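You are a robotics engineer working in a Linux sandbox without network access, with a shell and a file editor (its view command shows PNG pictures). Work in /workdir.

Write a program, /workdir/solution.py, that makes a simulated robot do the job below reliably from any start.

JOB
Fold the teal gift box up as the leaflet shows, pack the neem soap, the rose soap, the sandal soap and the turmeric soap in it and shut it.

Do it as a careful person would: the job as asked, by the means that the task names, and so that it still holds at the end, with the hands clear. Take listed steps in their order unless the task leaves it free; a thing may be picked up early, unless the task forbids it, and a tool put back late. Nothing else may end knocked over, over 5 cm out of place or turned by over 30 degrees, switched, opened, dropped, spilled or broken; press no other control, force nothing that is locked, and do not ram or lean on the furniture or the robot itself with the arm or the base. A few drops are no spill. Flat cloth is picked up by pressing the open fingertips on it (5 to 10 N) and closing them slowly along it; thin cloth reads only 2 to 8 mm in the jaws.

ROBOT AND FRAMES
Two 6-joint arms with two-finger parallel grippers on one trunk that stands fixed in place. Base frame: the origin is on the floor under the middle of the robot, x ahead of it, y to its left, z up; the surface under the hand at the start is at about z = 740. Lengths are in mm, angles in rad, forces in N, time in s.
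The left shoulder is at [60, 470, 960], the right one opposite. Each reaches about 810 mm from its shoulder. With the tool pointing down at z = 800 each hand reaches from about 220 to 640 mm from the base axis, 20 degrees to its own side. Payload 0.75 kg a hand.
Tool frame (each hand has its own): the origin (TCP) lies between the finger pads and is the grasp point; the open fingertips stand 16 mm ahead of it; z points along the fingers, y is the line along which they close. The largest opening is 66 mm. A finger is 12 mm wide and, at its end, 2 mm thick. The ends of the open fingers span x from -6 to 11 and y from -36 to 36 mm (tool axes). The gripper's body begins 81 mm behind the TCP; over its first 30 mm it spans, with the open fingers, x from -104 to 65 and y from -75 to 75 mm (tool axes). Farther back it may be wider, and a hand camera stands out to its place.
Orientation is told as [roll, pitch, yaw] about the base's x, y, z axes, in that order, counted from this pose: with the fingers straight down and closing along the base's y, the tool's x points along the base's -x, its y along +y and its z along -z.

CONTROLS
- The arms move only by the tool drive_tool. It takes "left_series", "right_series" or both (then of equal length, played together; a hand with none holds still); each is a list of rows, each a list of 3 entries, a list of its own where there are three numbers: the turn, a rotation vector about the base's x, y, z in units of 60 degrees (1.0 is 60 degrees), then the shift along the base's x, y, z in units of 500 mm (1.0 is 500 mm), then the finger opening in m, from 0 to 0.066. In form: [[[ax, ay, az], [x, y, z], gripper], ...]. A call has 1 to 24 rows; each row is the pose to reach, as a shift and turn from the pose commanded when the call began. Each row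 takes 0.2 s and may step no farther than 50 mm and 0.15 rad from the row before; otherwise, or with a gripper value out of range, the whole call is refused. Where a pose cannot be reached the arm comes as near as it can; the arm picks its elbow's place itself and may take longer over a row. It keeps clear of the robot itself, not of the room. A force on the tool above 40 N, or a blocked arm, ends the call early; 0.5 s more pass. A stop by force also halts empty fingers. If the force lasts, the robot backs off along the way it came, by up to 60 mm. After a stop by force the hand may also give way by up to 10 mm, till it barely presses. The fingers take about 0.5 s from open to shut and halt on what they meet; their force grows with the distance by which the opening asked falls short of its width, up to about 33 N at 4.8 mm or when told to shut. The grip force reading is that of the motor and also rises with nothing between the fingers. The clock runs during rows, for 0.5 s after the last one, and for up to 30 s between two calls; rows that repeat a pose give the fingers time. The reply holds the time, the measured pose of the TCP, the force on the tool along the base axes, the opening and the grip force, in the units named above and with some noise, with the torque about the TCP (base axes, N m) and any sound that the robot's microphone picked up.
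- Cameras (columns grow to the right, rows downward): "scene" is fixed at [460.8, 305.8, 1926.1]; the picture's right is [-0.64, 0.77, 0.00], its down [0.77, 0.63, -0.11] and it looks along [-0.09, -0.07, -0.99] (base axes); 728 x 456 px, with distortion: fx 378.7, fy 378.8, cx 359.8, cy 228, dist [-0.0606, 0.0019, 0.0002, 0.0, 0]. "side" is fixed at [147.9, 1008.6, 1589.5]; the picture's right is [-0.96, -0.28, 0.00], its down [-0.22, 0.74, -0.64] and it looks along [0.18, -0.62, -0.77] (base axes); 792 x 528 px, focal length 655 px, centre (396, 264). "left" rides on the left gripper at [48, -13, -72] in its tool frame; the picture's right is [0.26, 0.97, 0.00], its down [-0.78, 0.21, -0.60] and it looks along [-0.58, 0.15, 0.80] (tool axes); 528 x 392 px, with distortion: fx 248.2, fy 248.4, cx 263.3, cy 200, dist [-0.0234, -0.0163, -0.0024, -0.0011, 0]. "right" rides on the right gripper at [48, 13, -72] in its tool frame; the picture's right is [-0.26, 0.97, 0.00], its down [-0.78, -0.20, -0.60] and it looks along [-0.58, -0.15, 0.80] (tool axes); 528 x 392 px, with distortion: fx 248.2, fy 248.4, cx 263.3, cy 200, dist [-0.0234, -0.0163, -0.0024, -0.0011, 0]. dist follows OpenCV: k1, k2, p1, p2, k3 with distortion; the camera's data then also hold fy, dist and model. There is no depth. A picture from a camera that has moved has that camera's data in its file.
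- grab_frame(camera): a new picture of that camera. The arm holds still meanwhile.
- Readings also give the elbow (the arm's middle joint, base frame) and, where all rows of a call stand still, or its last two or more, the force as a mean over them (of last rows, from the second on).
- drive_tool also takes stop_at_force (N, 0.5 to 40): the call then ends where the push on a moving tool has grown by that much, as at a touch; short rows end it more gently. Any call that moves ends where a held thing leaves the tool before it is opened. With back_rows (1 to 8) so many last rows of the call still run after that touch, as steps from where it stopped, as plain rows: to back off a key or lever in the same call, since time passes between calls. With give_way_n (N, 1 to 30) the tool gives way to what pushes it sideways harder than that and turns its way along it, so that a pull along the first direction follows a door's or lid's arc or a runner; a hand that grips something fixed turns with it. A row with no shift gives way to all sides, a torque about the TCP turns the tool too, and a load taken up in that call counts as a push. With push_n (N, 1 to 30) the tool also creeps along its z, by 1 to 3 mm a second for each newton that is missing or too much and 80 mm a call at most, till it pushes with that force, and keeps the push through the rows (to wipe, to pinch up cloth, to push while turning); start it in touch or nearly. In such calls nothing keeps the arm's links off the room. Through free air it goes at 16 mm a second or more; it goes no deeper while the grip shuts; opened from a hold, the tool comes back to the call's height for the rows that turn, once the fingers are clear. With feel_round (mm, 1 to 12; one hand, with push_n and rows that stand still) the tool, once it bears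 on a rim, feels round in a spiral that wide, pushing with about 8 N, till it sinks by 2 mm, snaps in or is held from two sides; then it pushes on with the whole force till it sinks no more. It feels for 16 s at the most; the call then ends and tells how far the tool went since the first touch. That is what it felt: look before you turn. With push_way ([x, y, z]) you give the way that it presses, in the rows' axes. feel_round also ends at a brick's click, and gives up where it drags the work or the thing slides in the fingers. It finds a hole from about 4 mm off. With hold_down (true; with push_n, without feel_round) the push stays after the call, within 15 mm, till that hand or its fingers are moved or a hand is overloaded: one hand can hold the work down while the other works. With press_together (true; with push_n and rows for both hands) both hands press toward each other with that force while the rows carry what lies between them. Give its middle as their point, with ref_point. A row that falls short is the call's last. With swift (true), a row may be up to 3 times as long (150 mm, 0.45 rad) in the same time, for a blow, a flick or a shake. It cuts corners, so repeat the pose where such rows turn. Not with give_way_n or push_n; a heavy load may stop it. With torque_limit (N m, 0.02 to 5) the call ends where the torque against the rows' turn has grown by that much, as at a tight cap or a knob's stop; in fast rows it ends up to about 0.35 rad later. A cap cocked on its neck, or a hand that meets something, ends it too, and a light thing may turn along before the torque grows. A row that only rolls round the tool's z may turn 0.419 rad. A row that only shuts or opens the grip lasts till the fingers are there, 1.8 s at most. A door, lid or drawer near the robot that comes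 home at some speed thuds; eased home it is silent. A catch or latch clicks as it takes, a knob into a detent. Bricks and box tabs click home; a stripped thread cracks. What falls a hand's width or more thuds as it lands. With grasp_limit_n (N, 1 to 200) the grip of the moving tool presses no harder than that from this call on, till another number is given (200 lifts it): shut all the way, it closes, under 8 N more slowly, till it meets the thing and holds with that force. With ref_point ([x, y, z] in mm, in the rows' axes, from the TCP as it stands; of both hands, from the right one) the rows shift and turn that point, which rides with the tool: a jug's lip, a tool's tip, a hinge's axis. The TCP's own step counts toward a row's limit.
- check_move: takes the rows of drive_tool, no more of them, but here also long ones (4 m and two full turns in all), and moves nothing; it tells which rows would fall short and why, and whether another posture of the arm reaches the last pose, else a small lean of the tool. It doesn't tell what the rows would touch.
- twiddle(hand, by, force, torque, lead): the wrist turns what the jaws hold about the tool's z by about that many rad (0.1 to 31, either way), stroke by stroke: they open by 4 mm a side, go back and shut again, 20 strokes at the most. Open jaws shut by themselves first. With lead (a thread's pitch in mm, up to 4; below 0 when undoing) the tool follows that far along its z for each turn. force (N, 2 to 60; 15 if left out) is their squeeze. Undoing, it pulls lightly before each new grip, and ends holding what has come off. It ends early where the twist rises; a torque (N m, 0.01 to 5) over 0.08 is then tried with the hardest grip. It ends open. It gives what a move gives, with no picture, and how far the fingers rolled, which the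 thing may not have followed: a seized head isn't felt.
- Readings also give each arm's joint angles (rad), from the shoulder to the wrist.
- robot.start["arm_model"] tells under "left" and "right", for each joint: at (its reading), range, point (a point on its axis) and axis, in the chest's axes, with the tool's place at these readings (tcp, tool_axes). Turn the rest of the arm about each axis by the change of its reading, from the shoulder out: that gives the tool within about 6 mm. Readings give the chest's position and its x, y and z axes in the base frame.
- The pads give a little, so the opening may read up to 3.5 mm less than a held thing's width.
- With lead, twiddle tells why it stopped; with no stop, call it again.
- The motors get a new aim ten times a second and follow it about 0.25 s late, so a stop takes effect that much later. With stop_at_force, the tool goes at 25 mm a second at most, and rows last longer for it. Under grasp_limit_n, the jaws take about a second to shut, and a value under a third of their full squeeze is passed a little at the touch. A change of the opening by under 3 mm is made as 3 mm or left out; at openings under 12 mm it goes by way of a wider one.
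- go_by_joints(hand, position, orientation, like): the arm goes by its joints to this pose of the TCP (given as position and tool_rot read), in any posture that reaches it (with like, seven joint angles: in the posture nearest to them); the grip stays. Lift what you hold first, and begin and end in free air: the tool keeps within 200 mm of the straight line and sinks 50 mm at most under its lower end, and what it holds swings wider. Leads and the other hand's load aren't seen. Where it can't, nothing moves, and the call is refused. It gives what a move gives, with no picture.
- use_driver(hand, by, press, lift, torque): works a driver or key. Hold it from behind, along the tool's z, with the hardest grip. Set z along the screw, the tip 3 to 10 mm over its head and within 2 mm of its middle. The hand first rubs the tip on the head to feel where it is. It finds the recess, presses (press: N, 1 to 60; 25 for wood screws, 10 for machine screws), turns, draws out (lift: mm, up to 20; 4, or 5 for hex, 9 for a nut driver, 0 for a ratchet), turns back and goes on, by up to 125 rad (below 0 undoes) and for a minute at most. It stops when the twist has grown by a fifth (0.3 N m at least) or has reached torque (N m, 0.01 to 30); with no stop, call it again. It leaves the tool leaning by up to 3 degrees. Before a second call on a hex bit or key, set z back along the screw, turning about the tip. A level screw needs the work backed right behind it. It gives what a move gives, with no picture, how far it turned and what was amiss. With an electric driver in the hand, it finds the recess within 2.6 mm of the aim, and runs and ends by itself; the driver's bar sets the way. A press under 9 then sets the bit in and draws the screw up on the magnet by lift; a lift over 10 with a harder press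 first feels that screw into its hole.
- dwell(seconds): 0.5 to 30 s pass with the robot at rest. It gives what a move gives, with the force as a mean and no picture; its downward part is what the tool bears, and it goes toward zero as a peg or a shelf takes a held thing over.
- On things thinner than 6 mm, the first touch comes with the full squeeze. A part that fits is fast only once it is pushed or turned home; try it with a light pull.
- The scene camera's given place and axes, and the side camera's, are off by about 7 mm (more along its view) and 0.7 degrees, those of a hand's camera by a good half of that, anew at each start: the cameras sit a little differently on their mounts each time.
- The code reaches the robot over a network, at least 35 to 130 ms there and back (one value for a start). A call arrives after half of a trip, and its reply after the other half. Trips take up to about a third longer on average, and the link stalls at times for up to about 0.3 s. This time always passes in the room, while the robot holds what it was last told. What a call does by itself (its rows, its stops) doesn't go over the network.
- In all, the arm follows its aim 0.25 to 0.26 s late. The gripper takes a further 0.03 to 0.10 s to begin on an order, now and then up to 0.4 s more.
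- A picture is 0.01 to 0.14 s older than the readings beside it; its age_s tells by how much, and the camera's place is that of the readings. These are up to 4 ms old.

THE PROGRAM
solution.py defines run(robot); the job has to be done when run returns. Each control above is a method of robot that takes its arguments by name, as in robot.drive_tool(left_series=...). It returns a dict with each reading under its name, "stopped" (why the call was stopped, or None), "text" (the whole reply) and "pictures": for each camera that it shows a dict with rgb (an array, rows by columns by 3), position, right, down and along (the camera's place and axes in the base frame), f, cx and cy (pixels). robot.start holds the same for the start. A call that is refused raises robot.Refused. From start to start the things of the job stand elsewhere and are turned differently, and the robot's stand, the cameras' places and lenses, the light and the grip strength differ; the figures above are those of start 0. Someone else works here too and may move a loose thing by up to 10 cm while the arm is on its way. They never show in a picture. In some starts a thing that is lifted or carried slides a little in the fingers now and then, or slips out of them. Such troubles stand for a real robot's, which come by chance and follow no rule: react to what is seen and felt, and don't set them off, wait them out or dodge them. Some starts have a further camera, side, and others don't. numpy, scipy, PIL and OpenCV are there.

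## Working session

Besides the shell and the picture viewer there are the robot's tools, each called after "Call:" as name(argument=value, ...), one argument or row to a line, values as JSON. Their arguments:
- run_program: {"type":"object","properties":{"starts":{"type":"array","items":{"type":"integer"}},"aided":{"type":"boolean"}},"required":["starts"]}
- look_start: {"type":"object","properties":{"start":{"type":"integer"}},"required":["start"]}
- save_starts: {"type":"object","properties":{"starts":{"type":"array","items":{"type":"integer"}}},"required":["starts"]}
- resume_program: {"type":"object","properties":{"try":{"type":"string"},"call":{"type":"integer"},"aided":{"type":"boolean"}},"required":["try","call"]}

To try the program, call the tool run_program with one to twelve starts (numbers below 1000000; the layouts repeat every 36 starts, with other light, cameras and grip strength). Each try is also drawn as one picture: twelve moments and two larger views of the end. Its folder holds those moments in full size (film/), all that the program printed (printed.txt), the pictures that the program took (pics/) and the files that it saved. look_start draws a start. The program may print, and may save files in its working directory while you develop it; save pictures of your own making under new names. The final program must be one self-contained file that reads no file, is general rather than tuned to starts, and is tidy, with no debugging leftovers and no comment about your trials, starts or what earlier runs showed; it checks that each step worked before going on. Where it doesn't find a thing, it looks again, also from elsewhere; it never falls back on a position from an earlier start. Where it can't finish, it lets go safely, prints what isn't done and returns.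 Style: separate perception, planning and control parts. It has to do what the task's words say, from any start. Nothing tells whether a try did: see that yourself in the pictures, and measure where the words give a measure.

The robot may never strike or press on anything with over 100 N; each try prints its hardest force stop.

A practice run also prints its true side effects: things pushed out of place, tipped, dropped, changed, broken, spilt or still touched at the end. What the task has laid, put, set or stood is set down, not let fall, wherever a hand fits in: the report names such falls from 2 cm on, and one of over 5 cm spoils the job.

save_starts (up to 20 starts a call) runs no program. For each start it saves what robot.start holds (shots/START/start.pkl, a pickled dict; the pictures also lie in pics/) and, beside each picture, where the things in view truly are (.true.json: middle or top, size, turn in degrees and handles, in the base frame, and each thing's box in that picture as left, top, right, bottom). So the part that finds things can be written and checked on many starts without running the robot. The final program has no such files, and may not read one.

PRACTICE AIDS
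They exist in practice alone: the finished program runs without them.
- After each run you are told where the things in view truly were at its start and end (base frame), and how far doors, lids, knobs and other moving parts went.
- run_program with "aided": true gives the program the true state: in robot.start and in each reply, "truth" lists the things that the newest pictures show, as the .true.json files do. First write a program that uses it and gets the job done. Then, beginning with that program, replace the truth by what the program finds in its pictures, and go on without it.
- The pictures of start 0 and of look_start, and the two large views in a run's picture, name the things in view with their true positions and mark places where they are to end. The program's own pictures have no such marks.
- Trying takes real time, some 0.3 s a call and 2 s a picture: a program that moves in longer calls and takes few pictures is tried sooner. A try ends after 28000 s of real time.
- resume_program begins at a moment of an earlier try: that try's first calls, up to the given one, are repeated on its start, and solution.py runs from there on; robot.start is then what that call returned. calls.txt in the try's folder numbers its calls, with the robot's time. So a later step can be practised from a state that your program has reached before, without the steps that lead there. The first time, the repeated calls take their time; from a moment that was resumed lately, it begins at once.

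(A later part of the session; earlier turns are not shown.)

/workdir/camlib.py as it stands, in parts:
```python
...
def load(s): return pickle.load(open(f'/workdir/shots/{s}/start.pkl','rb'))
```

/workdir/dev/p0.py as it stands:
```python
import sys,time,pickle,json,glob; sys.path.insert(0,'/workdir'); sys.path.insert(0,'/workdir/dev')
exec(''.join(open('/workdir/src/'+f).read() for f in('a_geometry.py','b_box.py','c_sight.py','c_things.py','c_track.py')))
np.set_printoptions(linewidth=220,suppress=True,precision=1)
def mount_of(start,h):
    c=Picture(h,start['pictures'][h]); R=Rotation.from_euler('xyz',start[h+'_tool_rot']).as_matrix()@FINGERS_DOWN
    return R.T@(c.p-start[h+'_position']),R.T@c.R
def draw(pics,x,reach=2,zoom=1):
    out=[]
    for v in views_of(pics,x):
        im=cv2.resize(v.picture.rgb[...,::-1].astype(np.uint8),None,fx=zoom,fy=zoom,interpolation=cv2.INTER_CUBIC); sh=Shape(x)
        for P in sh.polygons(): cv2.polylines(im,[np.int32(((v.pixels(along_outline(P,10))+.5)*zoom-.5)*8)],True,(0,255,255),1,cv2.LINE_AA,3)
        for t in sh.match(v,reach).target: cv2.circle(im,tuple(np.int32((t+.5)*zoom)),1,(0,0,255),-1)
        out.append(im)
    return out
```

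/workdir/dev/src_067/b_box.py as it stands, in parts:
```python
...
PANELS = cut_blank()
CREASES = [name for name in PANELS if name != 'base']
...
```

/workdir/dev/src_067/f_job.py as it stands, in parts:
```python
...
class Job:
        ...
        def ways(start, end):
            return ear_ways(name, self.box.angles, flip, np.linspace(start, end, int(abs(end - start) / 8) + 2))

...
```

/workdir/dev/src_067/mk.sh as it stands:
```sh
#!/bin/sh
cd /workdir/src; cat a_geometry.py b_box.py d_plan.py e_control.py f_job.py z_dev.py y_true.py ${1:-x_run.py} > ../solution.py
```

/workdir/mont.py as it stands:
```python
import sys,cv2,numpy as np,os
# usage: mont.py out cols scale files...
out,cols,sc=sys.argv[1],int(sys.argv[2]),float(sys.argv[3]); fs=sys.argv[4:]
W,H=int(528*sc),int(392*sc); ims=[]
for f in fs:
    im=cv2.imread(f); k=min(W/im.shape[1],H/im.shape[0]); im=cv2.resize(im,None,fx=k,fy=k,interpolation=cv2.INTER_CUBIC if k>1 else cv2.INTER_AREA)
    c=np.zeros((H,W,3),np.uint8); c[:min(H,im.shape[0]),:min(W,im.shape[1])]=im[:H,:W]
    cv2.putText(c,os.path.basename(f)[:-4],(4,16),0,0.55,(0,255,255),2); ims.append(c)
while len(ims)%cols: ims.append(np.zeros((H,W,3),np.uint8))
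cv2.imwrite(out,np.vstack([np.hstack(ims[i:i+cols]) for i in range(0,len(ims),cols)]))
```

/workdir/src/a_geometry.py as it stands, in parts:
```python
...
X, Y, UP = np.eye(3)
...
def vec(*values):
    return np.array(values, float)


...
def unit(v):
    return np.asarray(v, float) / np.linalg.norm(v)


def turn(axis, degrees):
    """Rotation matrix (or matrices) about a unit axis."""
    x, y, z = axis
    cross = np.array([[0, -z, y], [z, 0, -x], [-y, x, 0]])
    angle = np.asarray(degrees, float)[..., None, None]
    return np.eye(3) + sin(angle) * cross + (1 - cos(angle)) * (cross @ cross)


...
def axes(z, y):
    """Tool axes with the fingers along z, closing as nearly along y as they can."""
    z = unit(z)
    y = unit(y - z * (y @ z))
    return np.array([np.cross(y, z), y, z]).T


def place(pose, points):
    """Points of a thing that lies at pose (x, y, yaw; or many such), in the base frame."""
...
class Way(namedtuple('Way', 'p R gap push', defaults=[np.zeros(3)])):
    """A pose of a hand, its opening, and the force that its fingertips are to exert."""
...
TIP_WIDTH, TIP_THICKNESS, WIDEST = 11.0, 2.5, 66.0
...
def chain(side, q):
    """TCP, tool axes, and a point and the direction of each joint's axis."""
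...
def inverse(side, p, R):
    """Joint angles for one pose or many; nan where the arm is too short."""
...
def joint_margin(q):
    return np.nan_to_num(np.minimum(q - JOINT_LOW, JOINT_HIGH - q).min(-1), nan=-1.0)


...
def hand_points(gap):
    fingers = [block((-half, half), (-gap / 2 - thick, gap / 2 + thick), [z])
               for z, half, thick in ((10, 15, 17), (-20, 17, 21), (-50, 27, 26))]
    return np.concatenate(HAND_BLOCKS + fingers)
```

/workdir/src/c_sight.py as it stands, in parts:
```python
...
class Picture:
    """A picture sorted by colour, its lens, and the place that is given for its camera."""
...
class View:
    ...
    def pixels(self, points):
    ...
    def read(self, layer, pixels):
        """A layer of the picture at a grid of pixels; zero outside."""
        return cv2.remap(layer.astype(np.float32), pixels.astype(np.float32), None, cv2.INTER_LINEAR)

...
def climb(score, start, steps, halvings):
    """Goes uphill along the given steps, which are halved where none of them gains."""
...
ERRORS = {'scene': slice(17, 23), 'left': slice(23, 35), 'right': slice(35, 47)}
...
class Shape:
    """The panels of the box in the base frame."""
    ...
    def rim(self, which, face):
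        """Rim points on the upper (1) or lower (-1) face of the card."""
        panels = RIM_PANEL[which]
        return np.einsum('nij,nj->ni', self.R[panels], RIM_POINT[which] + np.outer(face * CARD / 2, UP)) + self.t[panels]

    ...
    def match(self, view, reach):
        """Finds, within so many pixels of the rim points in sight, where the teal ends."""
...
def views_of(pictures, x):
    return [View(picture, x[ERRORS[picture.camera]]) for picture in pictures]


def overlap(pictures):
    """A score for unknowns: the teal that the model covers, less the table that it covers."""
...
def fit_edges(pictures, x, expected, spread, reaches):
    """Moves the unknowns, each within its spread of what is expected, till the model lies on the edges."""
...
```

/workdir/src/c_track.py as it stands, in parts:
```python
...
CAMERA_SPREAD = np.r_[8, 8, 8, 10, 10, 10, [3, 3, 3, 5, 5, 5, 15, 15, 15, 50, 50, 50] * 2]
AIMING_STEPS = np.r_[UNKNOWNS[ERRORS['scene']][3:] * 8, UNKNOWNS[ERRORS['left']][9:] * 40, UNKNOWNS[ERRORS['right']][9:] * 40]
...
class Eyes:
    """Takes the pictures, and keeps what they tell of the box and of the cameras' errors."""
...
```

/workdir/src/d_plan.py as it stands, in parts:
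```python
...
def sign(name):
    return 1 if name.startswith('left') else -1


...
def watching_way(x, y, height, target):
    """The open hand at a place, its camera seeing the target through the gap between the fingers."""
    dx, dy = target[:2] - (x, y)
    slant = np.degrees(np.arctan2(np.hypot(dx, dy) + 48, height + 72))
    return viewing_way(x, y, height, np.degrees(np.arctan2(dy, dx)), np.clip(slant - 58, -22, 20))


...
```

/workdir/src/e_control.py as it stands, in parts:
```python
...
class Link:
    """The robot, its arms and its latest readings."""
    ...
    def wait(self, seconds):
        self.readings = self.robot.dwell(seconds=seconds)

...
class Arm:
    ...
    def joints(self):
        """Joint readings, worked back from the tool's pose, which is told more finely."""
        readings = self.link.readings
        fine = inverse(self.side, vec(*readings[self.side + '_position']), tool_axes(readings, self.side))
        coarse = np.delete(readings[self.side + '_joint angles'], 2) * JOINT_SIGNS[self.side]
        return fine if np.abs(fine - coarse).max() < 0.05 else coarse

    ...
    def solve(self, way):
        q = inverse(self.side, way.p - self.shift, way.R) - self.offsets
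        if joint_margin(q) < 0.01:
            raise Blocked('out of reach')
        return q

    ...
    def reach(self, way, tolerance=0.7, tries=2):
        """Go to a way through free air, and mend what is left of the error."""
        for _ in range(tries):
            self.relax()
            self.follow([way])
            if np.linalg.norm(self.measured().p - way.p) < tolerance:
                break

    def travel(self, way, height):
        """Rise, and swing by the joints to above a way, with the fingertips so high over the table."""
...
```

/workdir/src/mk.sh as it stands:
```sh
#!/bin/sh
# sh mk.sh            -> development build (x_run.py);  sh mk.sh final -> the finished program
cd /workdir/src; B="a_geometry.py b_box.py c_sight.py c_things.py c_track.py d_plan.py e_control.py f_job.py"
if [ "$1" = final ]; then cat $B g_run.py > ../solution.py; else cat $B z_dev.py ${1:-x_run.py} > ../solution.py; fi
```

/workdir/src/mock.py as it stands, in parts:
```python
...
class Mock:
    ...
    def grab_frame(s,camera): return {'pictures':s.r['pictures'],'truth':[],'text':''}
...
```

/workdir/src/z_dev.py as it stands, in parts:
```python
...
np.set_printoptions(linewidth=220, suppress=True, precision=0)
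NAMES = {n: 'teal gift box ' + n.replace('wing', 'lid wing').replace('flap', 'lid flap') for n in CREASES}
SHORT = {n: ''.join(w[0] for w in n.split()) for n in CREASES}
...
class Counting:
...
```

View /tmp/a.png

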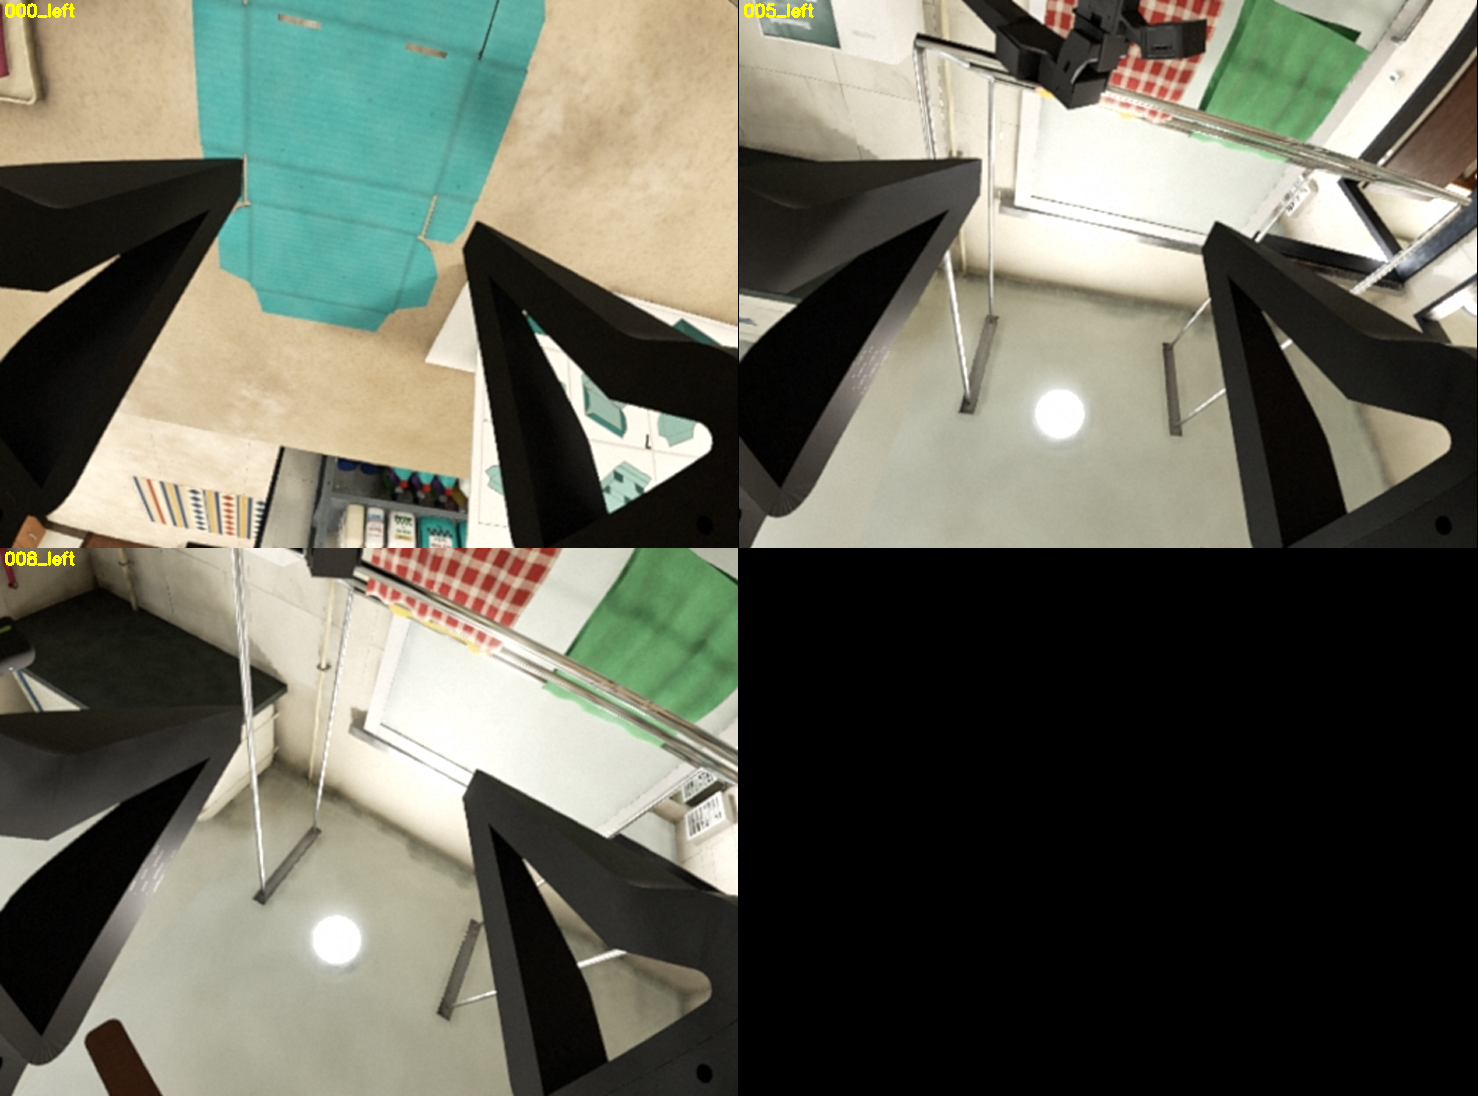

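```bash
cd /workdir/dev && cat > p9.py <<'E'
exec(open('/workdir/dev/p0.py').read())
def ray(n,px):
    d=json.load(open(f'/workdir/runs/070_start33/pics/{n}_left.json')); K=np.array([[d['f'],0,d['cx']],[0,d.get('fy',d['f']),d['cy']],[0,0,1.]])
    o={'005':(739,0),'008':(0,548)}[n]; px=((px[0]-o[0])/1.4,(px[1]-o[1])/1.4)
    n=cv2.undistortPoints(np.array([[px]],float),K,np.array(d.get('dist',[0]*5),float))[0,0]
    return vec(*d['position']),unit(vec(*d['right'])*n[0]+vec(*d['down'])*n[1]+d['along'])
def tri(rs):
    A=sum(np.eye(3)-np.outer(d,d) for p,d in rs); b=sum((np.eye(3)-np.outer(d,d))@p for p,d in rs); x=np.linalg.solve(A,b); return x,[round(np.linalg.norm(np.cross(x-p,d))) for p,d in rs]
for a,b in (((967,400),(261,893)),((992,320),(316,830)),((1178,423),(447,1006)),((1168,345),(475,921))): print(tri([ray('005',a),ray('008',b)]))
def plane(n,a,b):
    p,d=ray(n,a); e=ray(n,b)[1]; return p,unit(np.cross(d,e))
def line(*pl):
    d=unit(np.cross(pl[0][1],pl[1][1])); return d,np.array([n for p,n in pl]),np.array([p@n for p,n in pl])
d,A,b=line(plane('005',(918,38),(967,400)),plane('008',(238,552),(261,893)))
print('hanger',d,[np.linalg.solve(np.r_[A,[UP]],np.r_[b,z]) for z in (1300,1400,2400)])
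p,r=ray('005',(918,38)); t=(b[1]-A[1]@p)/(A[1]@r); print('corner',p+t*r)
print('rod dirs', [ (ray('005',q)) for q in ((918,38),(1200,118),(1465,203))], [ray('008',q) for q in ((365,575),(738,755))])
E
python3 p9.py
```

```text
(array([  56.5, -438.2, 2728.6]), [7, 7])
(array([  41.8, -935.7, 2786.8]), [21, 21])
(array([1045.4, -446.7, 2676.1]), [3, 3])
(array([1077.4, -974.6, 2786.9]), [9, 9])
hanger [ 0.   0.1 -1. ] [array([  63.6, -366.9, 1300. ]), array([  62.3, -373.2, 1400. ]), array([  49.6, -435.9, 2400. ])]
corner [  63.5 -367.2 1305. ]
rod dirs [(array([ 317.3,  191.8, 1116.3]), array([-0.4, -0.9,  0.3])), (array([ 317.3,  191.8, 1116.3]), array([ 0.3, -0.9,  0.3])), (array([ 317.3,  191.8, 1116.3]), array([ 0.8, -0.6,  0.2]))] [(array([ 529.2,  157.4, 1138.3]), array([-0.4, -0.9,  0.3])), (array([ 529.2,  157.4, 1138.3]), array([ 0.5, -0.8,  0.2]))]
```

```bash
cd /workdir/dev && cat >> p9.py <<'E'
print()
for a,b in (((1170,121),(498,652)),((1192,135),(545,685)),((1286,160),(665,744)),((1042,93),(392,610))): print(tri([ray('005',a),ray('008',b)]))
E
python3 p9.py | tail -4; cd ..; python3 mont.py /tmp/a.png 2 1 shots/3/pics/*scene.png shots/3/pics/*right.png shots/3/pics/*left.png shots/3/pics/*side.png
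```

```text
(array([ 496.5, -592.1, 1398.4]), [4, 4])
(array([ 633.8, -847. , 1508.5]), [8, 8])
(array([1012.2, -948.9, 1535.5]), [9, 9])
(array([ 186.3, -808.1, 1498. ]), [7, 7])
```

View /tmp/a.png

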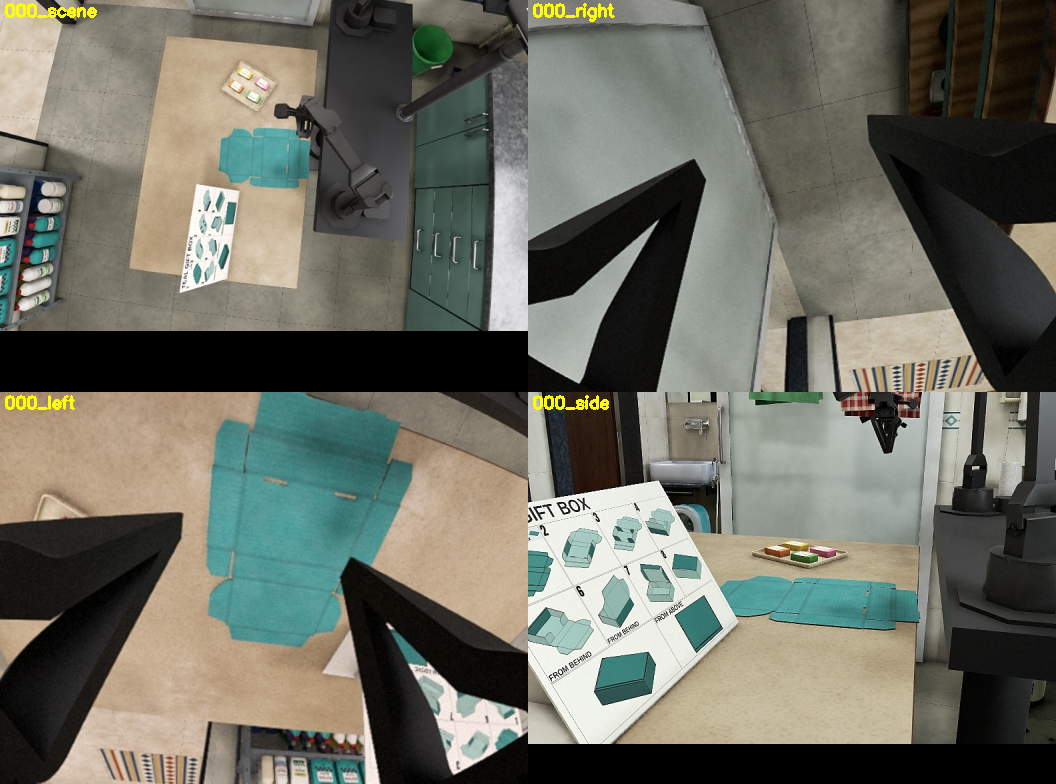

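```bash
cd /workdir/dev
cat > recs.py <<'E'
exec(open('/workdir/dev/p0.py').read())
from PIL import Image
def load_pic(run,n,cam,mounts):
    f=glob.glob(f'/workdir/runs/{run}/pics/*{n:03d}_{cam}.png')
    f=f[0]; d=json.load(open(f[:-4]+'.json')); d['rgb']=np.array(Image.open(f).convert('RGB'))
    p=Picture(cam,d,mounts.get(cam)); p.n=n; return p
def records(run): return pickle.load(open(f'/workdir/runs/{run}/records.pkl','rb'))
E
cat > p10.py <<'E'
exec(open('/workdir/dev/recs.py').read())
for run in ('068_start6','068_start19'):
    M,R=records(run); r=[r for r in R if r['kind']=='cal'][-1]; print(run,r['pics'],r['true'][:3])
    pics=[load_pic(run,n,c,M) for n,c in r['pics']]; x=r['after']
    for p in pics:
        e=ERRORS[p.camera]; spread=np.zeros(47); spread[e.start:e.start+6]=20,20,20,60,60,60
        x0=x.copy(); x0[:3]=r['true'][:3]
        f0=fit_edges([p],x,x,np.r_[1e-3,np.zeros(46)],(2,)); f=fit_edges([p],x0,x0,spread,(12,8,5,3,2,2))
        print(p.n,p.camera,f'{f0.agreeing}/{f0.contradicted} -> {f.agreeing}/{f.contradicted}',(f.x-x)[e][:6],'+-',f.doubt[e][:6],np.degrees(p.joints).round() if p.mount else '')
E
ls /workdir/runs/068_start6/pics | head -8; python3 p10.py
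```

```text
000_left.json
000_left.png
000_right.json
000_right.png
000_scene.json
000_scene.png
000_side.json
000_side.png
068_start6 [(50, 'left'), (53, 'left'), (56, 'left'), (59, 'left'), (62, 'left'), (67, 'left'), (71, 'right'), (74, 'right'), (77, 'right'), (80, 'right'), (83, 'right'), (88, 'right'), (91, 'scene'), (92, 'left'), (93, 'right')] [323.   86.   -1.7]Traceback (most recent call last):
  File "/workdir/dev/p10.py", line 4, in <module>
    pics=[load_pic(run,n,c,M) for n,c in r['pics']]; x=r['after']
          ~~~~~~~~^^^^^^^^^^^
  File "<string>", line 5, in load_pic
IndexError: list index out of range
```

```bash
cd /workdir/dev && ls ../runs/068_start6/pics | grep png | tr '\n' ' ' | cut -c1-900; head -30 ../runs/068_start6/calls.txt
```

```text
000_left.png 000_right.png 000_scene.png 000_side.png 005_scene.png 006_left.png 007_right.png 011_right.png 015_right.png 018_right.png 023_scene.png 024_left.png 025_right.png 038_scene.png 039_left.png 040_right.png 043_scene.png 044_left.png 055_scene.png 056_left.png 057_right.png 061_left.png 064_left.png 068_left.png 072_left.png 075_left.png 082_left.png 087_right.png 090_right.png 094_right.png 098_right.png 101_right.png 107_right.png 111_scene.png 112_left.png 113_right.png 115_scene.png 116_left.png 130_scene.png 131_left.png 132_right.png 134_scene.png 135_left.png 145_scene.png 146_left.png 147_right.png 149_scene.png 150_left.png 160_scene.png 161_left.png 162_right.png 164_scene.png 165_left.png 173_scene.png 174_left.png 175_right.png 177_scene.png 178_right.png 191_scene.png 192_left.png 193_right.png 195_scene.png 196_right.png 206_scene.png 207_left.png 208_right.png 
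1 3.6 s drive_tool
2 7.6 s drive_tool
3 8.7 s dwell
4 8.9 s grab_frame
5 9.1 s grab_frame
6 9.2 s grab_frame
7 17.1 s drive_tool
8 18.2 s dwell
9 18.4 s grab_frame
10 21.7 s drive_tool
11 22.8 s dwell
12 22.9 s grab_frame
13 25.6 s drive_tool
14 26.7 s dwell
15 26.8 s grab_frame
16 28.3 s drive_tool
17 31.8 s drive_tool
18 32.9 s dwell
19 33.0 s grab_frame
20 33.2 s grab_frame
21 33.4 s grab_frame
22 49.2 s drive_tool
23 50.4 s drive_tool
24 51.2 s drive_tool
25 52.7 s drive_tool
26 53.5 s drive_tool
27 59.0 s drive_tool
28 61.1 s drive_tool
29 62.7 s drive_tool
30 67.4 s drive_tool
```

```bash
cd /workdir/dev && cat > recs.py <<'E'
exec(open('/workdir/dev/p0.py').read())
from PIL import Image
import functools,os
@functools.lru_cache(None)
def files(run):
    grabs=[int(l.split()[0]) for l in open(f'/workdir/runs/{run}/calls.txt') if 'grab_frame' in l]
    fs=sorted([f for f in glob.glob(f'/workdir/runs/{run}/pics/*.png') if '/000_' not in f],key=lambda f:int(os.path.basename(f).split('_')[0]))
    return dict(zip(grabs[::-1],fs[::-1])) if len(fs)<len(grabs) and not os.environ.get('FRONT') else dict(zip(grabs,fs))
def load_pic(run,n,cam,mounts):
    f=files(run)[n]; assert cam in f,(f,cam,n); d=json.load(open(f[:-4]+'.json')); d['rgb']=np.array(Image.open(f).convert('RGB'))
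    p=Picture(cam,d,mounts.get(cam)); p.n=n; p.file=f; return p
def records(run): return pickle.load(open(f'/workdir/runs/{run}/records.pkl','rb'))
E
python3 p10.py
```

```text
068_start6 [(50, 'left'), (53, 'left'), (56, 'left'), (59, 'left'), (62, 'left'), (67, 'left'), (71, 'right'), (74, 'right'), (77, 'right'), (80, 'right'), (83, 'right'), (88, 'right'), (91, 'scene'), (92, 'left'), (93, 'right')] [323.   86.   -1.7]
50 left 58/13 -> 72/8 [-2.2 -1.2  3.9 -5.1 -6.9  5.2] +- [0.7 0.6 0.3 2.  2.3 1.5] [-35.   7. 133. -42.  32.  88.]
53 left 29/1 -> 40/0 [  0.1  -0.7   1.7 -14.  -11.2   4. ] +- [0.9 0.9 0.3 3.  2.9 2.7] [-62.  27.  97.  17.  67.  49.]
56 left 0/0 -> 0/2 [0. 0. 0. 0. 0. 0.] +- [20. 20. 20. 60. 60. 60.] [-61.  54.  48. -25.  65.  67.]
59 left 61/7 -> 63/7 [  0.2  -3.8  -5.    0.6 -10.3   9.7] +- [2.9 1.9 6.2 3.8 6.1 8.9] [-79.  42.  73.  25.  62. -92.]
62 left 30/2 -> 47/2 [ 6.4 -5.2 -2.   2.5 -9.4 14. ] +- [1.3 2.  0.3 7.  5.  2.9] [-38.  54.  46. -22.  77. -94.]
67 left 55/1 -> 61/1 [ 0.6  5.2  2.1 -5.1 -3.6 15.3] +- [1.1 0.7 0.4 2.4 4.6 2.4] [-45.  40.  76.  20.  60.  94.]
71 right 74/3 -> 80/2 [ 6.6 -4.1  0.1 -4.6 -6.   8.3] +- [10.   2.6  4.2  6.1 17.   4.5] [ 34.   7. 133.  41.  34. -91.]
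74 right 14/0 -> 21/0 [-0.2 -0.1 -1.2  4.8 24.1  6.1] +- [ 6.7  6.1  2.1 26.2 23.4  7.7] [ 62.  28.  96. -17.  71. -52.]
77 right 27/2 -> 44/0 [  7.   -8.   -1.3 -29.2 -21.    5.7] +- [ 7.   2.9  2.4 11.4 24.8  5.8] [ 60.  54.  49.  23.  68. -69.]
80 right 55/8 -> 72/8 [ -2.4  -1.8  -4.9   0.4 -10.2   6.6] +- [1.6 2.1 3.6 3.9 4.1 6.1] [ 79.  42.  73. -27.  65.  89.]
83 right 49/0 -> 63/1 [-12.9   0.4   6.2  -6.5  28.1  15.8] +- [ 2.8  2.4  1.8 13.5 14.1  2.9] [37. 54. 46. 21. 80. 91.]
88 right 30/0 -> 47/1 [10.7  1.5  0.7 -4.3 -9.8 10.8] +- [1.2 1.2 1.4 4.4 5.9 2. ] [ 45.  41.  75. -21.  64. -97.]
91 scene 141/0 -> 138/0 [-6.2  5.6 -2.7  1.7 10.5  8.6] +- [6.4 7.1 2.2 7.  6.3 4.5] 
92 left 135/0 -> 150/0 [-0.8 -0.2  0.9 -3.2 -7.3 10.5] +- [3.5 2.3 3.1 4.8 5.3 2.5] [-28. -20. 107.   9. 104.  44.]
93 right 157/2 -> 163/2 [ 8.2 -6.9  0.3 -3.  -4.3 12.8] +- [3.4 2.  2.2 3.5 4.3 2.7] [ 22. -24. 110.  -4. 100. -58.]
068_start19 [(47, 'left'), (50, 'left'), (53, 'left'), (56, 'left'), (59, 'left'), (64, 'left'), (68, 'right'), (71, 'right'), (74, 'right'), (77, 'right'), (80, 'right'), (85, 'right'), (88, 'scene'), (89, 'left'), (90, 'right')] [332.   44.  -30.7]
47 left 66/9 -> 106/8 [ 3.2  4.9  2.7  8.7 -2.  20.5] +- [0.7 1.7 0.8 4.3 2.4 3. ] [-34.   8. 132. -41.  33.  91.]
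50 left 40/2 -> 85/1 [ 2.6  2.5  1.3  6.1  2.6 16.2] +- [0.9 0.7 0.4 2.6 2.1 1.5] [-62.  27.  96.  18.  68.  50.]
53 left 12/0 -> 45/0 [  2.4   0.1   6.2   2.1 -10.5  15.5] +- [ 5.5  4.9  4.5 34.8 28.4 17.3] [-61.  54.  47. -23.  67.  68.]
56 left 68/6 -> 76/8 [  2.2  -3.5  -1.9  -8.5 -15.5   8.2] +- [2.1 1.8 1.5 4.8 4.5 3. ] [-79.  42.  73.  27.  63. -90.]
59 left 14/11 -> 35/0 [  4.7  -1.   -1.3   6.2 -27.5   3.6] +- [ 2.1  3.   0.7 14.7  7.1  3. ] [-38.  54.  46. -20.  78. -93.]
64 left 22/2 -> 60/1 [ 4.5  4.1  0.5 11.5  0.2 17.4] +- [0.6 0.7 0.5 3.  2.  1.5] [-46.  40.  75.  22.  61.  96.]
68 right 92/1 -> 123/1 [-1.7 -3.  -2.  -6.  -5.6  7.6] +- [0.8 0.6 0.6 1.7 2.2 1.7] [ 35.   7. 134.  41.  32. -92.]
71 right 24/1 -> 45/6 [ -1.8  -5.6  -2.  -10.9   9.1  11.5] +- [ 1.8  0.9  2.3  4.4 11.4  1.8] [ 62.  27.  97. -20.  68. -51.]
74 right 38/1 -> 51/1 [-8.3 -2.3 -7.1 -6.3 11.1 18.5] +- [ 7.6  1.6  3.5  8.5 31.7  7.8] [ 61.  54.  49.  22.  66. -69.]
77 right 69/13 -> 75/7 [ -0.9   5.7   5.4   7.3 -12.    4.8] +- [1.6 1.1 0.5 2.5 4.1 5.9] [ 80.  41.  74. -29.  63.  91.]
80 right 42/1 -> 64/0 [-1.8  7.3  3.2  8.3  5.7  5.5] +- [1.9 1.1 0.4 4.1 6.6 1.6] [38. 54. 45. 19. 78. 93.]
85 right 62/0 -> 69/0 [ 3.9 -4.  -1.2 -1.3 -1.8 14.4] +- [1.1 0.6 0.5 2.9 4.3 2.3] [ 46.  40.  76. -24.  61. -96.]
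88 scene 136/1 -> 158/1 [-6.7  9.1  5.2  8.8  1.3  9.5] +- [13.4 11.2  4.3  9.4 11.   3. ] 
89 left 129/0 -> 172/0 [ 3.5  5.3  2.1 -1.2 -1.6 15.5] +- [1.6 2.4 2.2 4.2 2.7 2.7] [-26. -22. 108.   8. 101.  50.]
90 right 145/2 -> 159/2 [-0.7 -5.6  1.8 -4.7 -3.   9.6] +- [3.1 1.6 2.1 3.2 4.5 2.4] [ 24. -23. 109.  -8. 100. -53.]
```

```bash
cd /workdir/src && cat > x_run.py <<'E'
def run(robot):
    link = Link(Counting(robot)); eyes = Eyes(robot); rng = np.random.default_rng(1)
    th = {t['name']: t for t in robot.start['truth']}; b = th['teal gift box']; mid = place(vec(*b['centre'][:2], b['yaw'] + 90), vec(45, 0, 0))
    parks = {'left': watching_way(270, 400, 340, mid), 'right': watching_way(470, -360, 260, mid)}
    for s in parks: link.arms[s].travel(parks[s], 170)
    out = []
    for side, arm in link.arms.items():
        m, C = eyes.mounts[side]; ways = []
        while len(ways) < 32:
            d = turn(UP, rng.uniform(0, 360)) @ turn(Y, rng.uniform(0, 50)) @ -UP
            Rc = axes(d, turn(UP, rng.uniform(0, 360)) @ X) @ turn(X, rng.uniform(-16, 0)); R = Rc @ C.T
            p = mid - d * rng.uniform(200, 380) - R @ m; q = inverse(side, p, R); H = p + hand_points(66) @ R.T
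            if joint_margin(q) < 0.15 or q[4] < 0.3 or H[:, 2].min() < 800 or H[:, 0].min() < 215 and H[:, 2].min() < 870 or H[:, 1].max() > 270 or H[:, 1].min() < -230 or R[2, 2] > -0.6: continue
            if chain(side, q)[2][:, 2].max() > 1245: continue
            ways.append((q, Way(p, R, WIDEST)))
        here = arm.joints()
        while ways:
            q, way = ways.pop(int(np.argmin([np.abs(q - here).max() for q, _ in ways]))); here = q
            try:
                arm.travel(way, 150); arm.reach(way, tries=1); link.wait(0.5)
            except Blocked as why: print(why); continue
            r = link.robot.grab_frame(camera=side); out.append((link.robot.n, side, arm.joints(), arm.state.heading, {t['name']: t for t in r['truth']}))
        arm.travel(parks[side], 170)
    pickle.dump((eyes.mounts, out, th), open('records.pkl', 'wb'))
E
sh mk.sh
```

```text
(no output)
```

Call:
run_program(
  starts=[9,7],
  aided=true,
)

```text
start 9: the program ran to its end; ended at 313 s after 260 calls; force stops 1, the hardest at 40 N; side effects: none; picture: runs/071_start9/film.png
truly, at the start (base frame, mm): teal gift box middle [342.0, 49.0, 741.0], turned -95.0 degrees; neem soap middle [480.0, -239.0, 754.0], turned -100.0 degrees; teal gift box inside top [344.0, 49.0, 743.0], turned -95.0 degrees; rose soap middle [399.0, -220.0, 754.0], turned -105.0 degrees; sandal soap middle [457.0, -340.0, 754.0], turned -107.0 degrees; turmeric soap middle [375.0, -321.0, 754.0], turned -101.0 degrees; teal gift box back wall middle [433.0, 41.0, 741.0], turned to 0.0 degrees (shut 90.0, open 0.0); guest soap tray middle [428.0, -280.0, 747.0], turned 167.0 degrees; teal gift box right side middle [331.0, -76.0, 741.0], turned to 0.0 degrees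 (shut 90.0, open 0.0); teal gift box front wall middle [252.0, 56.0, 741.0], turned to -0.0 degrees (shut 90.0, open 0.0); teal gift box right back ear middle [421.0, -84.0, 741.0], turned to 0.0 degrees (shut 90.0, open 0.0); teal gift box wall top middle [224.0, 59.0, 741.0], turned to -0.0 degrees (shut 90.0, open 0.0); teal gift box right front ear middle [239.0, -68.0, 741.0], turned to -0.0 degrees (shut 90.0, open 0.0); teal gift box left side middle [353.0, 174.0, 741.0], turned to -0.0 degrees (shut 90.0, open 0.0); teal gift box inner wall middle [198.0, 61.0, 741.0], turned to 0.0 degrees (shut 90.0, open 0.0); teal gift box lid middle [518.0, 34.0, 741.0], turned to 0.0 degrees (shut 90.0, open 0.0)
truly, at the end (base frame, mm): teal gift box middle [342.0, 49.0, 741.0], turned -95.0 degrees; neem soap middle [480.0, -239.0, 754.0], turned -100.0 degrees; teal gift box inside top [344.0, 49.0, 743.0], turned -95.0 degrees; rose soap middle [399.0, -220.0, 754.0], turned -105.0 degrees; sandal soap middle [457.0, -340.0, 754.0], turned -107.0 degrees; turmeric soap middle [375.0, -321.0, 754.0], turned -101.0 degrees; guest soap tray middle [428.0, -280.0, 747.0], turned 167.0 degrees; teal gift box right back ear middle [421.0, -84.0, 741.0], turned to 0.0 degrees (shut 90.0, open 0.0); teal gift box right lid wing middle [511.0, -81.0, 741.0], turned to 0.0 degrees (shut 90.0, open 0.0); teal gift box left front ear middle [261.0, 182.0, 741.0], turned to -0.0 degrees (shut 90.0, open 0.0); teal gift box right side middle [331.0, -76.0, 741.0], turned to 0.0 degrees (shut 90.0, open 0.0); teal gift box left side middle [353.0, 174.0, 741.0], turned to -0.0 degrees (shut 90.0, open 0.0); box leaflet middle [581.0, 515.0, 873.0], turned -89.0 degrees; teal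 gift box left back ear middle [443.0, 166.0, 741.0], turned to 0.0 degrees (shut 90.0, open 0.0)
truly, parts that move: teal gift box back wall turns from 90 (shut) to 0 (open) degrees: 0 at the start, 0 to 0 on the way, 0 at the end; teal gift box right side turns from 90 (shut) to 0 (open) degrees: 0 at the start, 0 to 0 on the way, 0 at the end; teal gift box front wall turns from 90 (shut) to 0 (open) degrees: -0 at the start, -0 to -0 on the way, -0 at the end; teal gift box right back ear turns from 90 (shut) to 0 (open) degrees: 0 at the start, 0 to 0 on the way, 0 at the end; teal gift box wall top turns from 90 (shut) to 0 (open) degrees: -0 at the start, -0 to -0 on the way, -0 at the end; teal gift box right front ear turns from 90 (shut) to 0 (open) degrees: -0 at the start, -0 to -0 on the way, -0 at the end; teal gift box left side turns from 90 (shut) to 0 (open) degrees: -0 at the start, -0 to -0 on the way, -0 at the end; teal gift box inner wall turns from 90 (shut) to 0 (open) degrees: 0 at the start, 0 to 0 on the way, 0 at the end
stopped in row 5 (right hand): the force on the tool passed its limit at 40 N (the readings are from after the stop); the commanded pose is now the measured one

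start 7: the program ran to its end; ended at 315 s after 263 calls; force stops 0; side effects: none; picture: runs/071_start7/film.png
truly, at the start (base frame, mm): teal gift box middle [345.0, 65.0, 741.0], turned -79.0 degrees; neem soap middle [372.0, -197.0, 754.0], turned 9.0 degrees; teal gift box inside top [346.0, 66.0, 743.0], turned -79.0 degrees; rose soap middle [382.0, -280.0, 754.0], turned 4.0 degrees; sandal soap middle [476.0, -185.0, 754.0], turned 2.0 degrees; turmeric soap middle [485.0, -269.0, 754.0], turned 8.0 degrees; guest soap tray middle [429.0, -233.0, 747.0], turned -84.0 degrees; teal gift box front wall middle [255.0, 48.0, 741.0], turned to -0.0 degrees (shut 90.0, open 0.0); teal gift box wall top middle [229.0, 43.0, 741.0], turned to -0.0 degrees (shut 90.0, open 0.0); teal gift box inner wall middle [202.0, 38.0, 741.0], turned to -0.0 degrees (shut 90.0, open 0.0); teal gift box right front ear middle [277.0, -75.0, 741.0], turned to -0.0 degrees (shut 90.0, open 0.0); teal gift box right side middle [368.0, -58.0, 741.0], turned to 0.0 degrees (shut 90.0, open 0.0); teal gift box back wall middle [434.0, 82.0, 741.0], turned to -0.0 degrees (shut 90.0, open 0.0); teal gift box left front ear middle [230.0, 171.0, 741.0], turned to -0.0 degrees (shut 90.0, open 0.0); teal gift box left side middle [321.0, 189.0, 741.0], turned to 0.0 degrees (shut 90.0, open 0.0); teal gift box right back ear middle [457.0, -41.0, 741.0], turned to 0.0 degrees (shut 90.0, open 0.0)
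truly, at the end (base frame, mm): teal gift box middle [345.0, 65.0, 741.0], turned -79.0 degrees; neem soap middle [372.0, -197.0, 754.0], turned 9.0 degrees; teal gift box inside top [346.0, 66.0, 743.0], turned -79.0 degrees; rose soap middle [382.0, -280.0, 754.0], turned 4.0 degrees; sandal soap middle [476.0, -185.0, 754.0], turned 2.0 degrees; turmeric soap middle [485.0, -269.0, 754.0], turned 8.0 degrees; guest soap tray middle [429.0, -233.0, 747.0], turned -84.0 degrees; teal gift box left side middle [321.0, 189.0, 741.0], turned to 0.0 degrees (shut 90.0, open 0.0); teal gift box right side middle [368.0, -58.0, 741.0], turned to 0.0 degrees (shut 90.0, open 0.0); teal gift box right back ear middle [457.0, -41.0, 741.0], turned to 0.0 degrees (shut 90.0, open 0.0); teal gift box left front ear middle [230.0, 171.0, 741.0], turned to -0.0 degrees (shut 90.0, open 0.0); teal gift box left back ear middle [410.0, 205.0, 741.0], turned to 0.0 degrees (shut 90.0, open 0.0); teal gift box right front ear middle [277.0, -75.0, 741.0], turned to -0.0 degrees (shut 90.0, open 0.0); teal gift box right lid wing middle [542.0, -14.0, 741.0], turned to 0.0 degrees (shut 90.0, open 0.0); box leaflet middle [600.0, 568.0, 873.0], turned -90.0 degrees
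truly, parts that move: teal gift box front wall turns from 90 (shut) to 0 (open) degrees: -0 at the start, -0 to -0 on the way, -0 at the end; teal gift box wall top turns from 90 (shut) to 0 (open) degrees: -0 at the start, -0 to -0 on the way, -0 at the end; teal gift box inner wall turns from 90 (shut) to 0 (open) degrees: -0 at the start, -0 to -0 on the way, -0 at the end; teal gift box right front ear turns from 90 (shut) to 0 (open) degrees: -0 at the start, -0 to -0 on the way, -0 at the end; teal gift box right side turns from 90 (shut) to 0 (open) degrees: 0 at the start, 0 to 0 on the way, 0 at the end; teal gift box back wall turns from 90 (shut) to 0 (open) degrees: -0 at the start, -0 to -0 on the way, -0 at the end; teal gift box left front ear turns from 90 (shut) to 0 (open) degrees: -0 at the start, -0 to -0 on the way, -0 at the end; teal gift box left side turns from 90 (shut) to 0 (open) degrees: 0 at the start, 0 to 0 on the way, 0 at the end
```

```bash
cd /workdir/dev && cat ../runs/071_start9/log.txt; cat > p11.py <<'E'
exec(open('/workdir/dev/recs.py').read())
NAMES = {n: 'teal gift box ' + n.replace('wing', 'lid wing').replace('flap', 'lid flap') for n in CREASES}
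def true_pose(th):
    b=th['teal gift box']; yaw=b['yaw']+90; c=[]
    for n in ('left side','right side','front wall','back wall'):
        if NAMES[n] in th:
            a=np.cross(PANELS[n].outward,UP)@turn(UP,yaw).T; t=vec(*th[NAMES[n]]['axis']); c.append(np.degrees(np.cross(a,t*np.sign(a@t))[2]))
    return vec(*b['centre'][:2],yaw+np.mean(c))
for run in ('071_start9','071_start7'):
    M,out,th=records(run); pose=true_pose(th); data=[]; print(pose,th['teal gift box'],th[NAMES['front wall']])
    pics=[load_pic(run,n,s,M) for n,s,*_ in out]; x=np.r_[pose,np.zeros(44)]
    spread=np.r_[np.zeros(17),CAMERA_SPREAD]
    x=climb(overlap(pics[::4]),x,AIMING_STEPS[3:],2)[0]; f=fit_edges(pics[::2],x,np.r_[pose,np.zeros(44)],spread,(16,12,8,5,3,2)); x=f.x; print(f.agreeing,f.contradicted,x[17:])
    for p,o in zip(pics,out):
        e=ERRORS[p.camera]; sp=np.zeros(47); sp[e.start:e.start+6]=10,10,10,30,30,30
        f=fit_edges([p],x,x,sp,(8,5,3,2,2)); v=views_of([p],f.x)[0]; sh=Shape(f.x); m=sh.match(v,2); pts=sh.rim(m.rim,m.face)
        r=((v.pixels(pts)-m.target)*m.normal).sum(1); k=np.abs(r)<1
        data.append(dict(side=p.camera,q=p.joints,heading=o[3],pts=pts[k],target=m.target[k],normal=m.normal[k],lens=(p.focal,p.middle,p.distortion),rms=r[k].std() if k.any() else 0,mean=r[k].mean()))
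    print([(len(d['pts']),round(d['rms'],2),round(d['mean'],2)) for d in data[::4]])
    pickle.dump((M,pose,x,data),open(f'/tmp/{run}.pkl','wb'))
E
python3 p11.py
```

```text
  !! 166 ['r'] stopped in row 5 (right hand): the force on the tool passed its limit  []
[342.   49.   -5.1] {'name': 'teal gift box', 'centre': [342.0, 49.0, 741.0], 'size': [203.0, 133.0, 3.0], 'yaw': -95.0, 'tilt': 0, 'foot_top_z': [740.0, 743.0]} {'name': 'teal gift box front wall', 'centre': [252.0, 56.0, 741.0], 'moves': 'turns', 'axis': [0.09, 1.0, 0.0], 'pivot': [276.0, 54.0, 741.0], 'now': -0.0, 'shut_open': [90.0, 0.0]}
2211 43 [  0.    0.    0.    0.    0.    0.    6.3   3.8  -0.6   5.8  -0.1  -1.5   0.7   2.4  -6.6 -14.9  -1.8 -27.6  -1.6   3.9   3.5   0.1   6.8   5.5   9.4   3.4  -4.4 -31.5  11.7  17. ]
[(93, np.float64(0.12), np.float64(0.01)), (129, np.float64(0.18), np.float64(0.0)), (74, np.float64(0.2), np.float64(0.01)), (54, np.float64(0.17), np.float64(0.01)), (109, np.float64(0.12), np.float64(0.01)), (81, np.float64(0.19), np.float64(0.04)), (93, np.float64(0.15), np.float64(0.01)), (66, np.float64(0.17), np.float64(-0.01)), (42, np.float64(0.32), np.float64(0.03)), (112, np.float64(0.23), np.float64(0.03)), (135, np.float64(0.25), np.float64(0.01)), (113, np.float64(0.18), np.float64(0.03)), (115, np.float64(0.16), np.float64(0.03)), (101, np.float64(0.16), np.float64(0.0)), (47, np.float64(0.25), np.float64(0.03)), (96, np.float64(0.11), np.float64(0.0))]
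[345.  65.  11.] {'name': 'teal gift box', 'centre': [345.0, 65.0, 741.0], 'size': [203.0, 133.0, 3.0], 'yaw': -79.0, 'tilt': 0, 'foot_top_z': [740.0, 743.0]} {'name': 'teal gift box front wall', 'centre': [255.0, 48.0, 741.0], 'moves': 'turns', 'axis': [-0.19, 0.98, 0.0], 'pivot': [279.0, 53.0, 741.0], 'now': -0.0, 'shut_open': [90.0, 0.0]}
2301 50 [  0.    0.    0.    0.    0.    0.   -0.4  -1.6  -3.1   3.2   0.8   0.8  -6.3  -0.3  -1.7  36.   15.8  12.5   3.1  -1.8   9.6   0.    2.2   1.   32.8   3.3   1.4 -76.4 -27.9  -3.3]
[(104, np.float64(0.26), np.float64(0.03)), (71, np.float64(0.21), np.float64(0.08)), (91, np.float64(0.13), np.float64(0.0)), (90, np.float64(0.24), np.float64(0.02)), (122, np.float64(0.21), np.float64(0.03)), (100, np.float64(0.21), np.float64(0.01)), (86, np.float64(0.22), np.float64(0.02)), (94, np.float64(0.24), np.float64(0.01)), (128, np.float64(0.17), np.float64(0.01)), (91, np.float64(0.2), np.float64(0.02)), (93, np.float64(0.2), np.float64(0.04)), (123, np.float64(0.24), np.float64(0.04)), (59, np.float64(0.23), np.float64(0.09)), (85, np.float64(0.21), np.float64(0.03)), (96, np.float64(0.29), np.float64(0.09)), (91, np.float64(0.29), np.float64(0.12))]
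```

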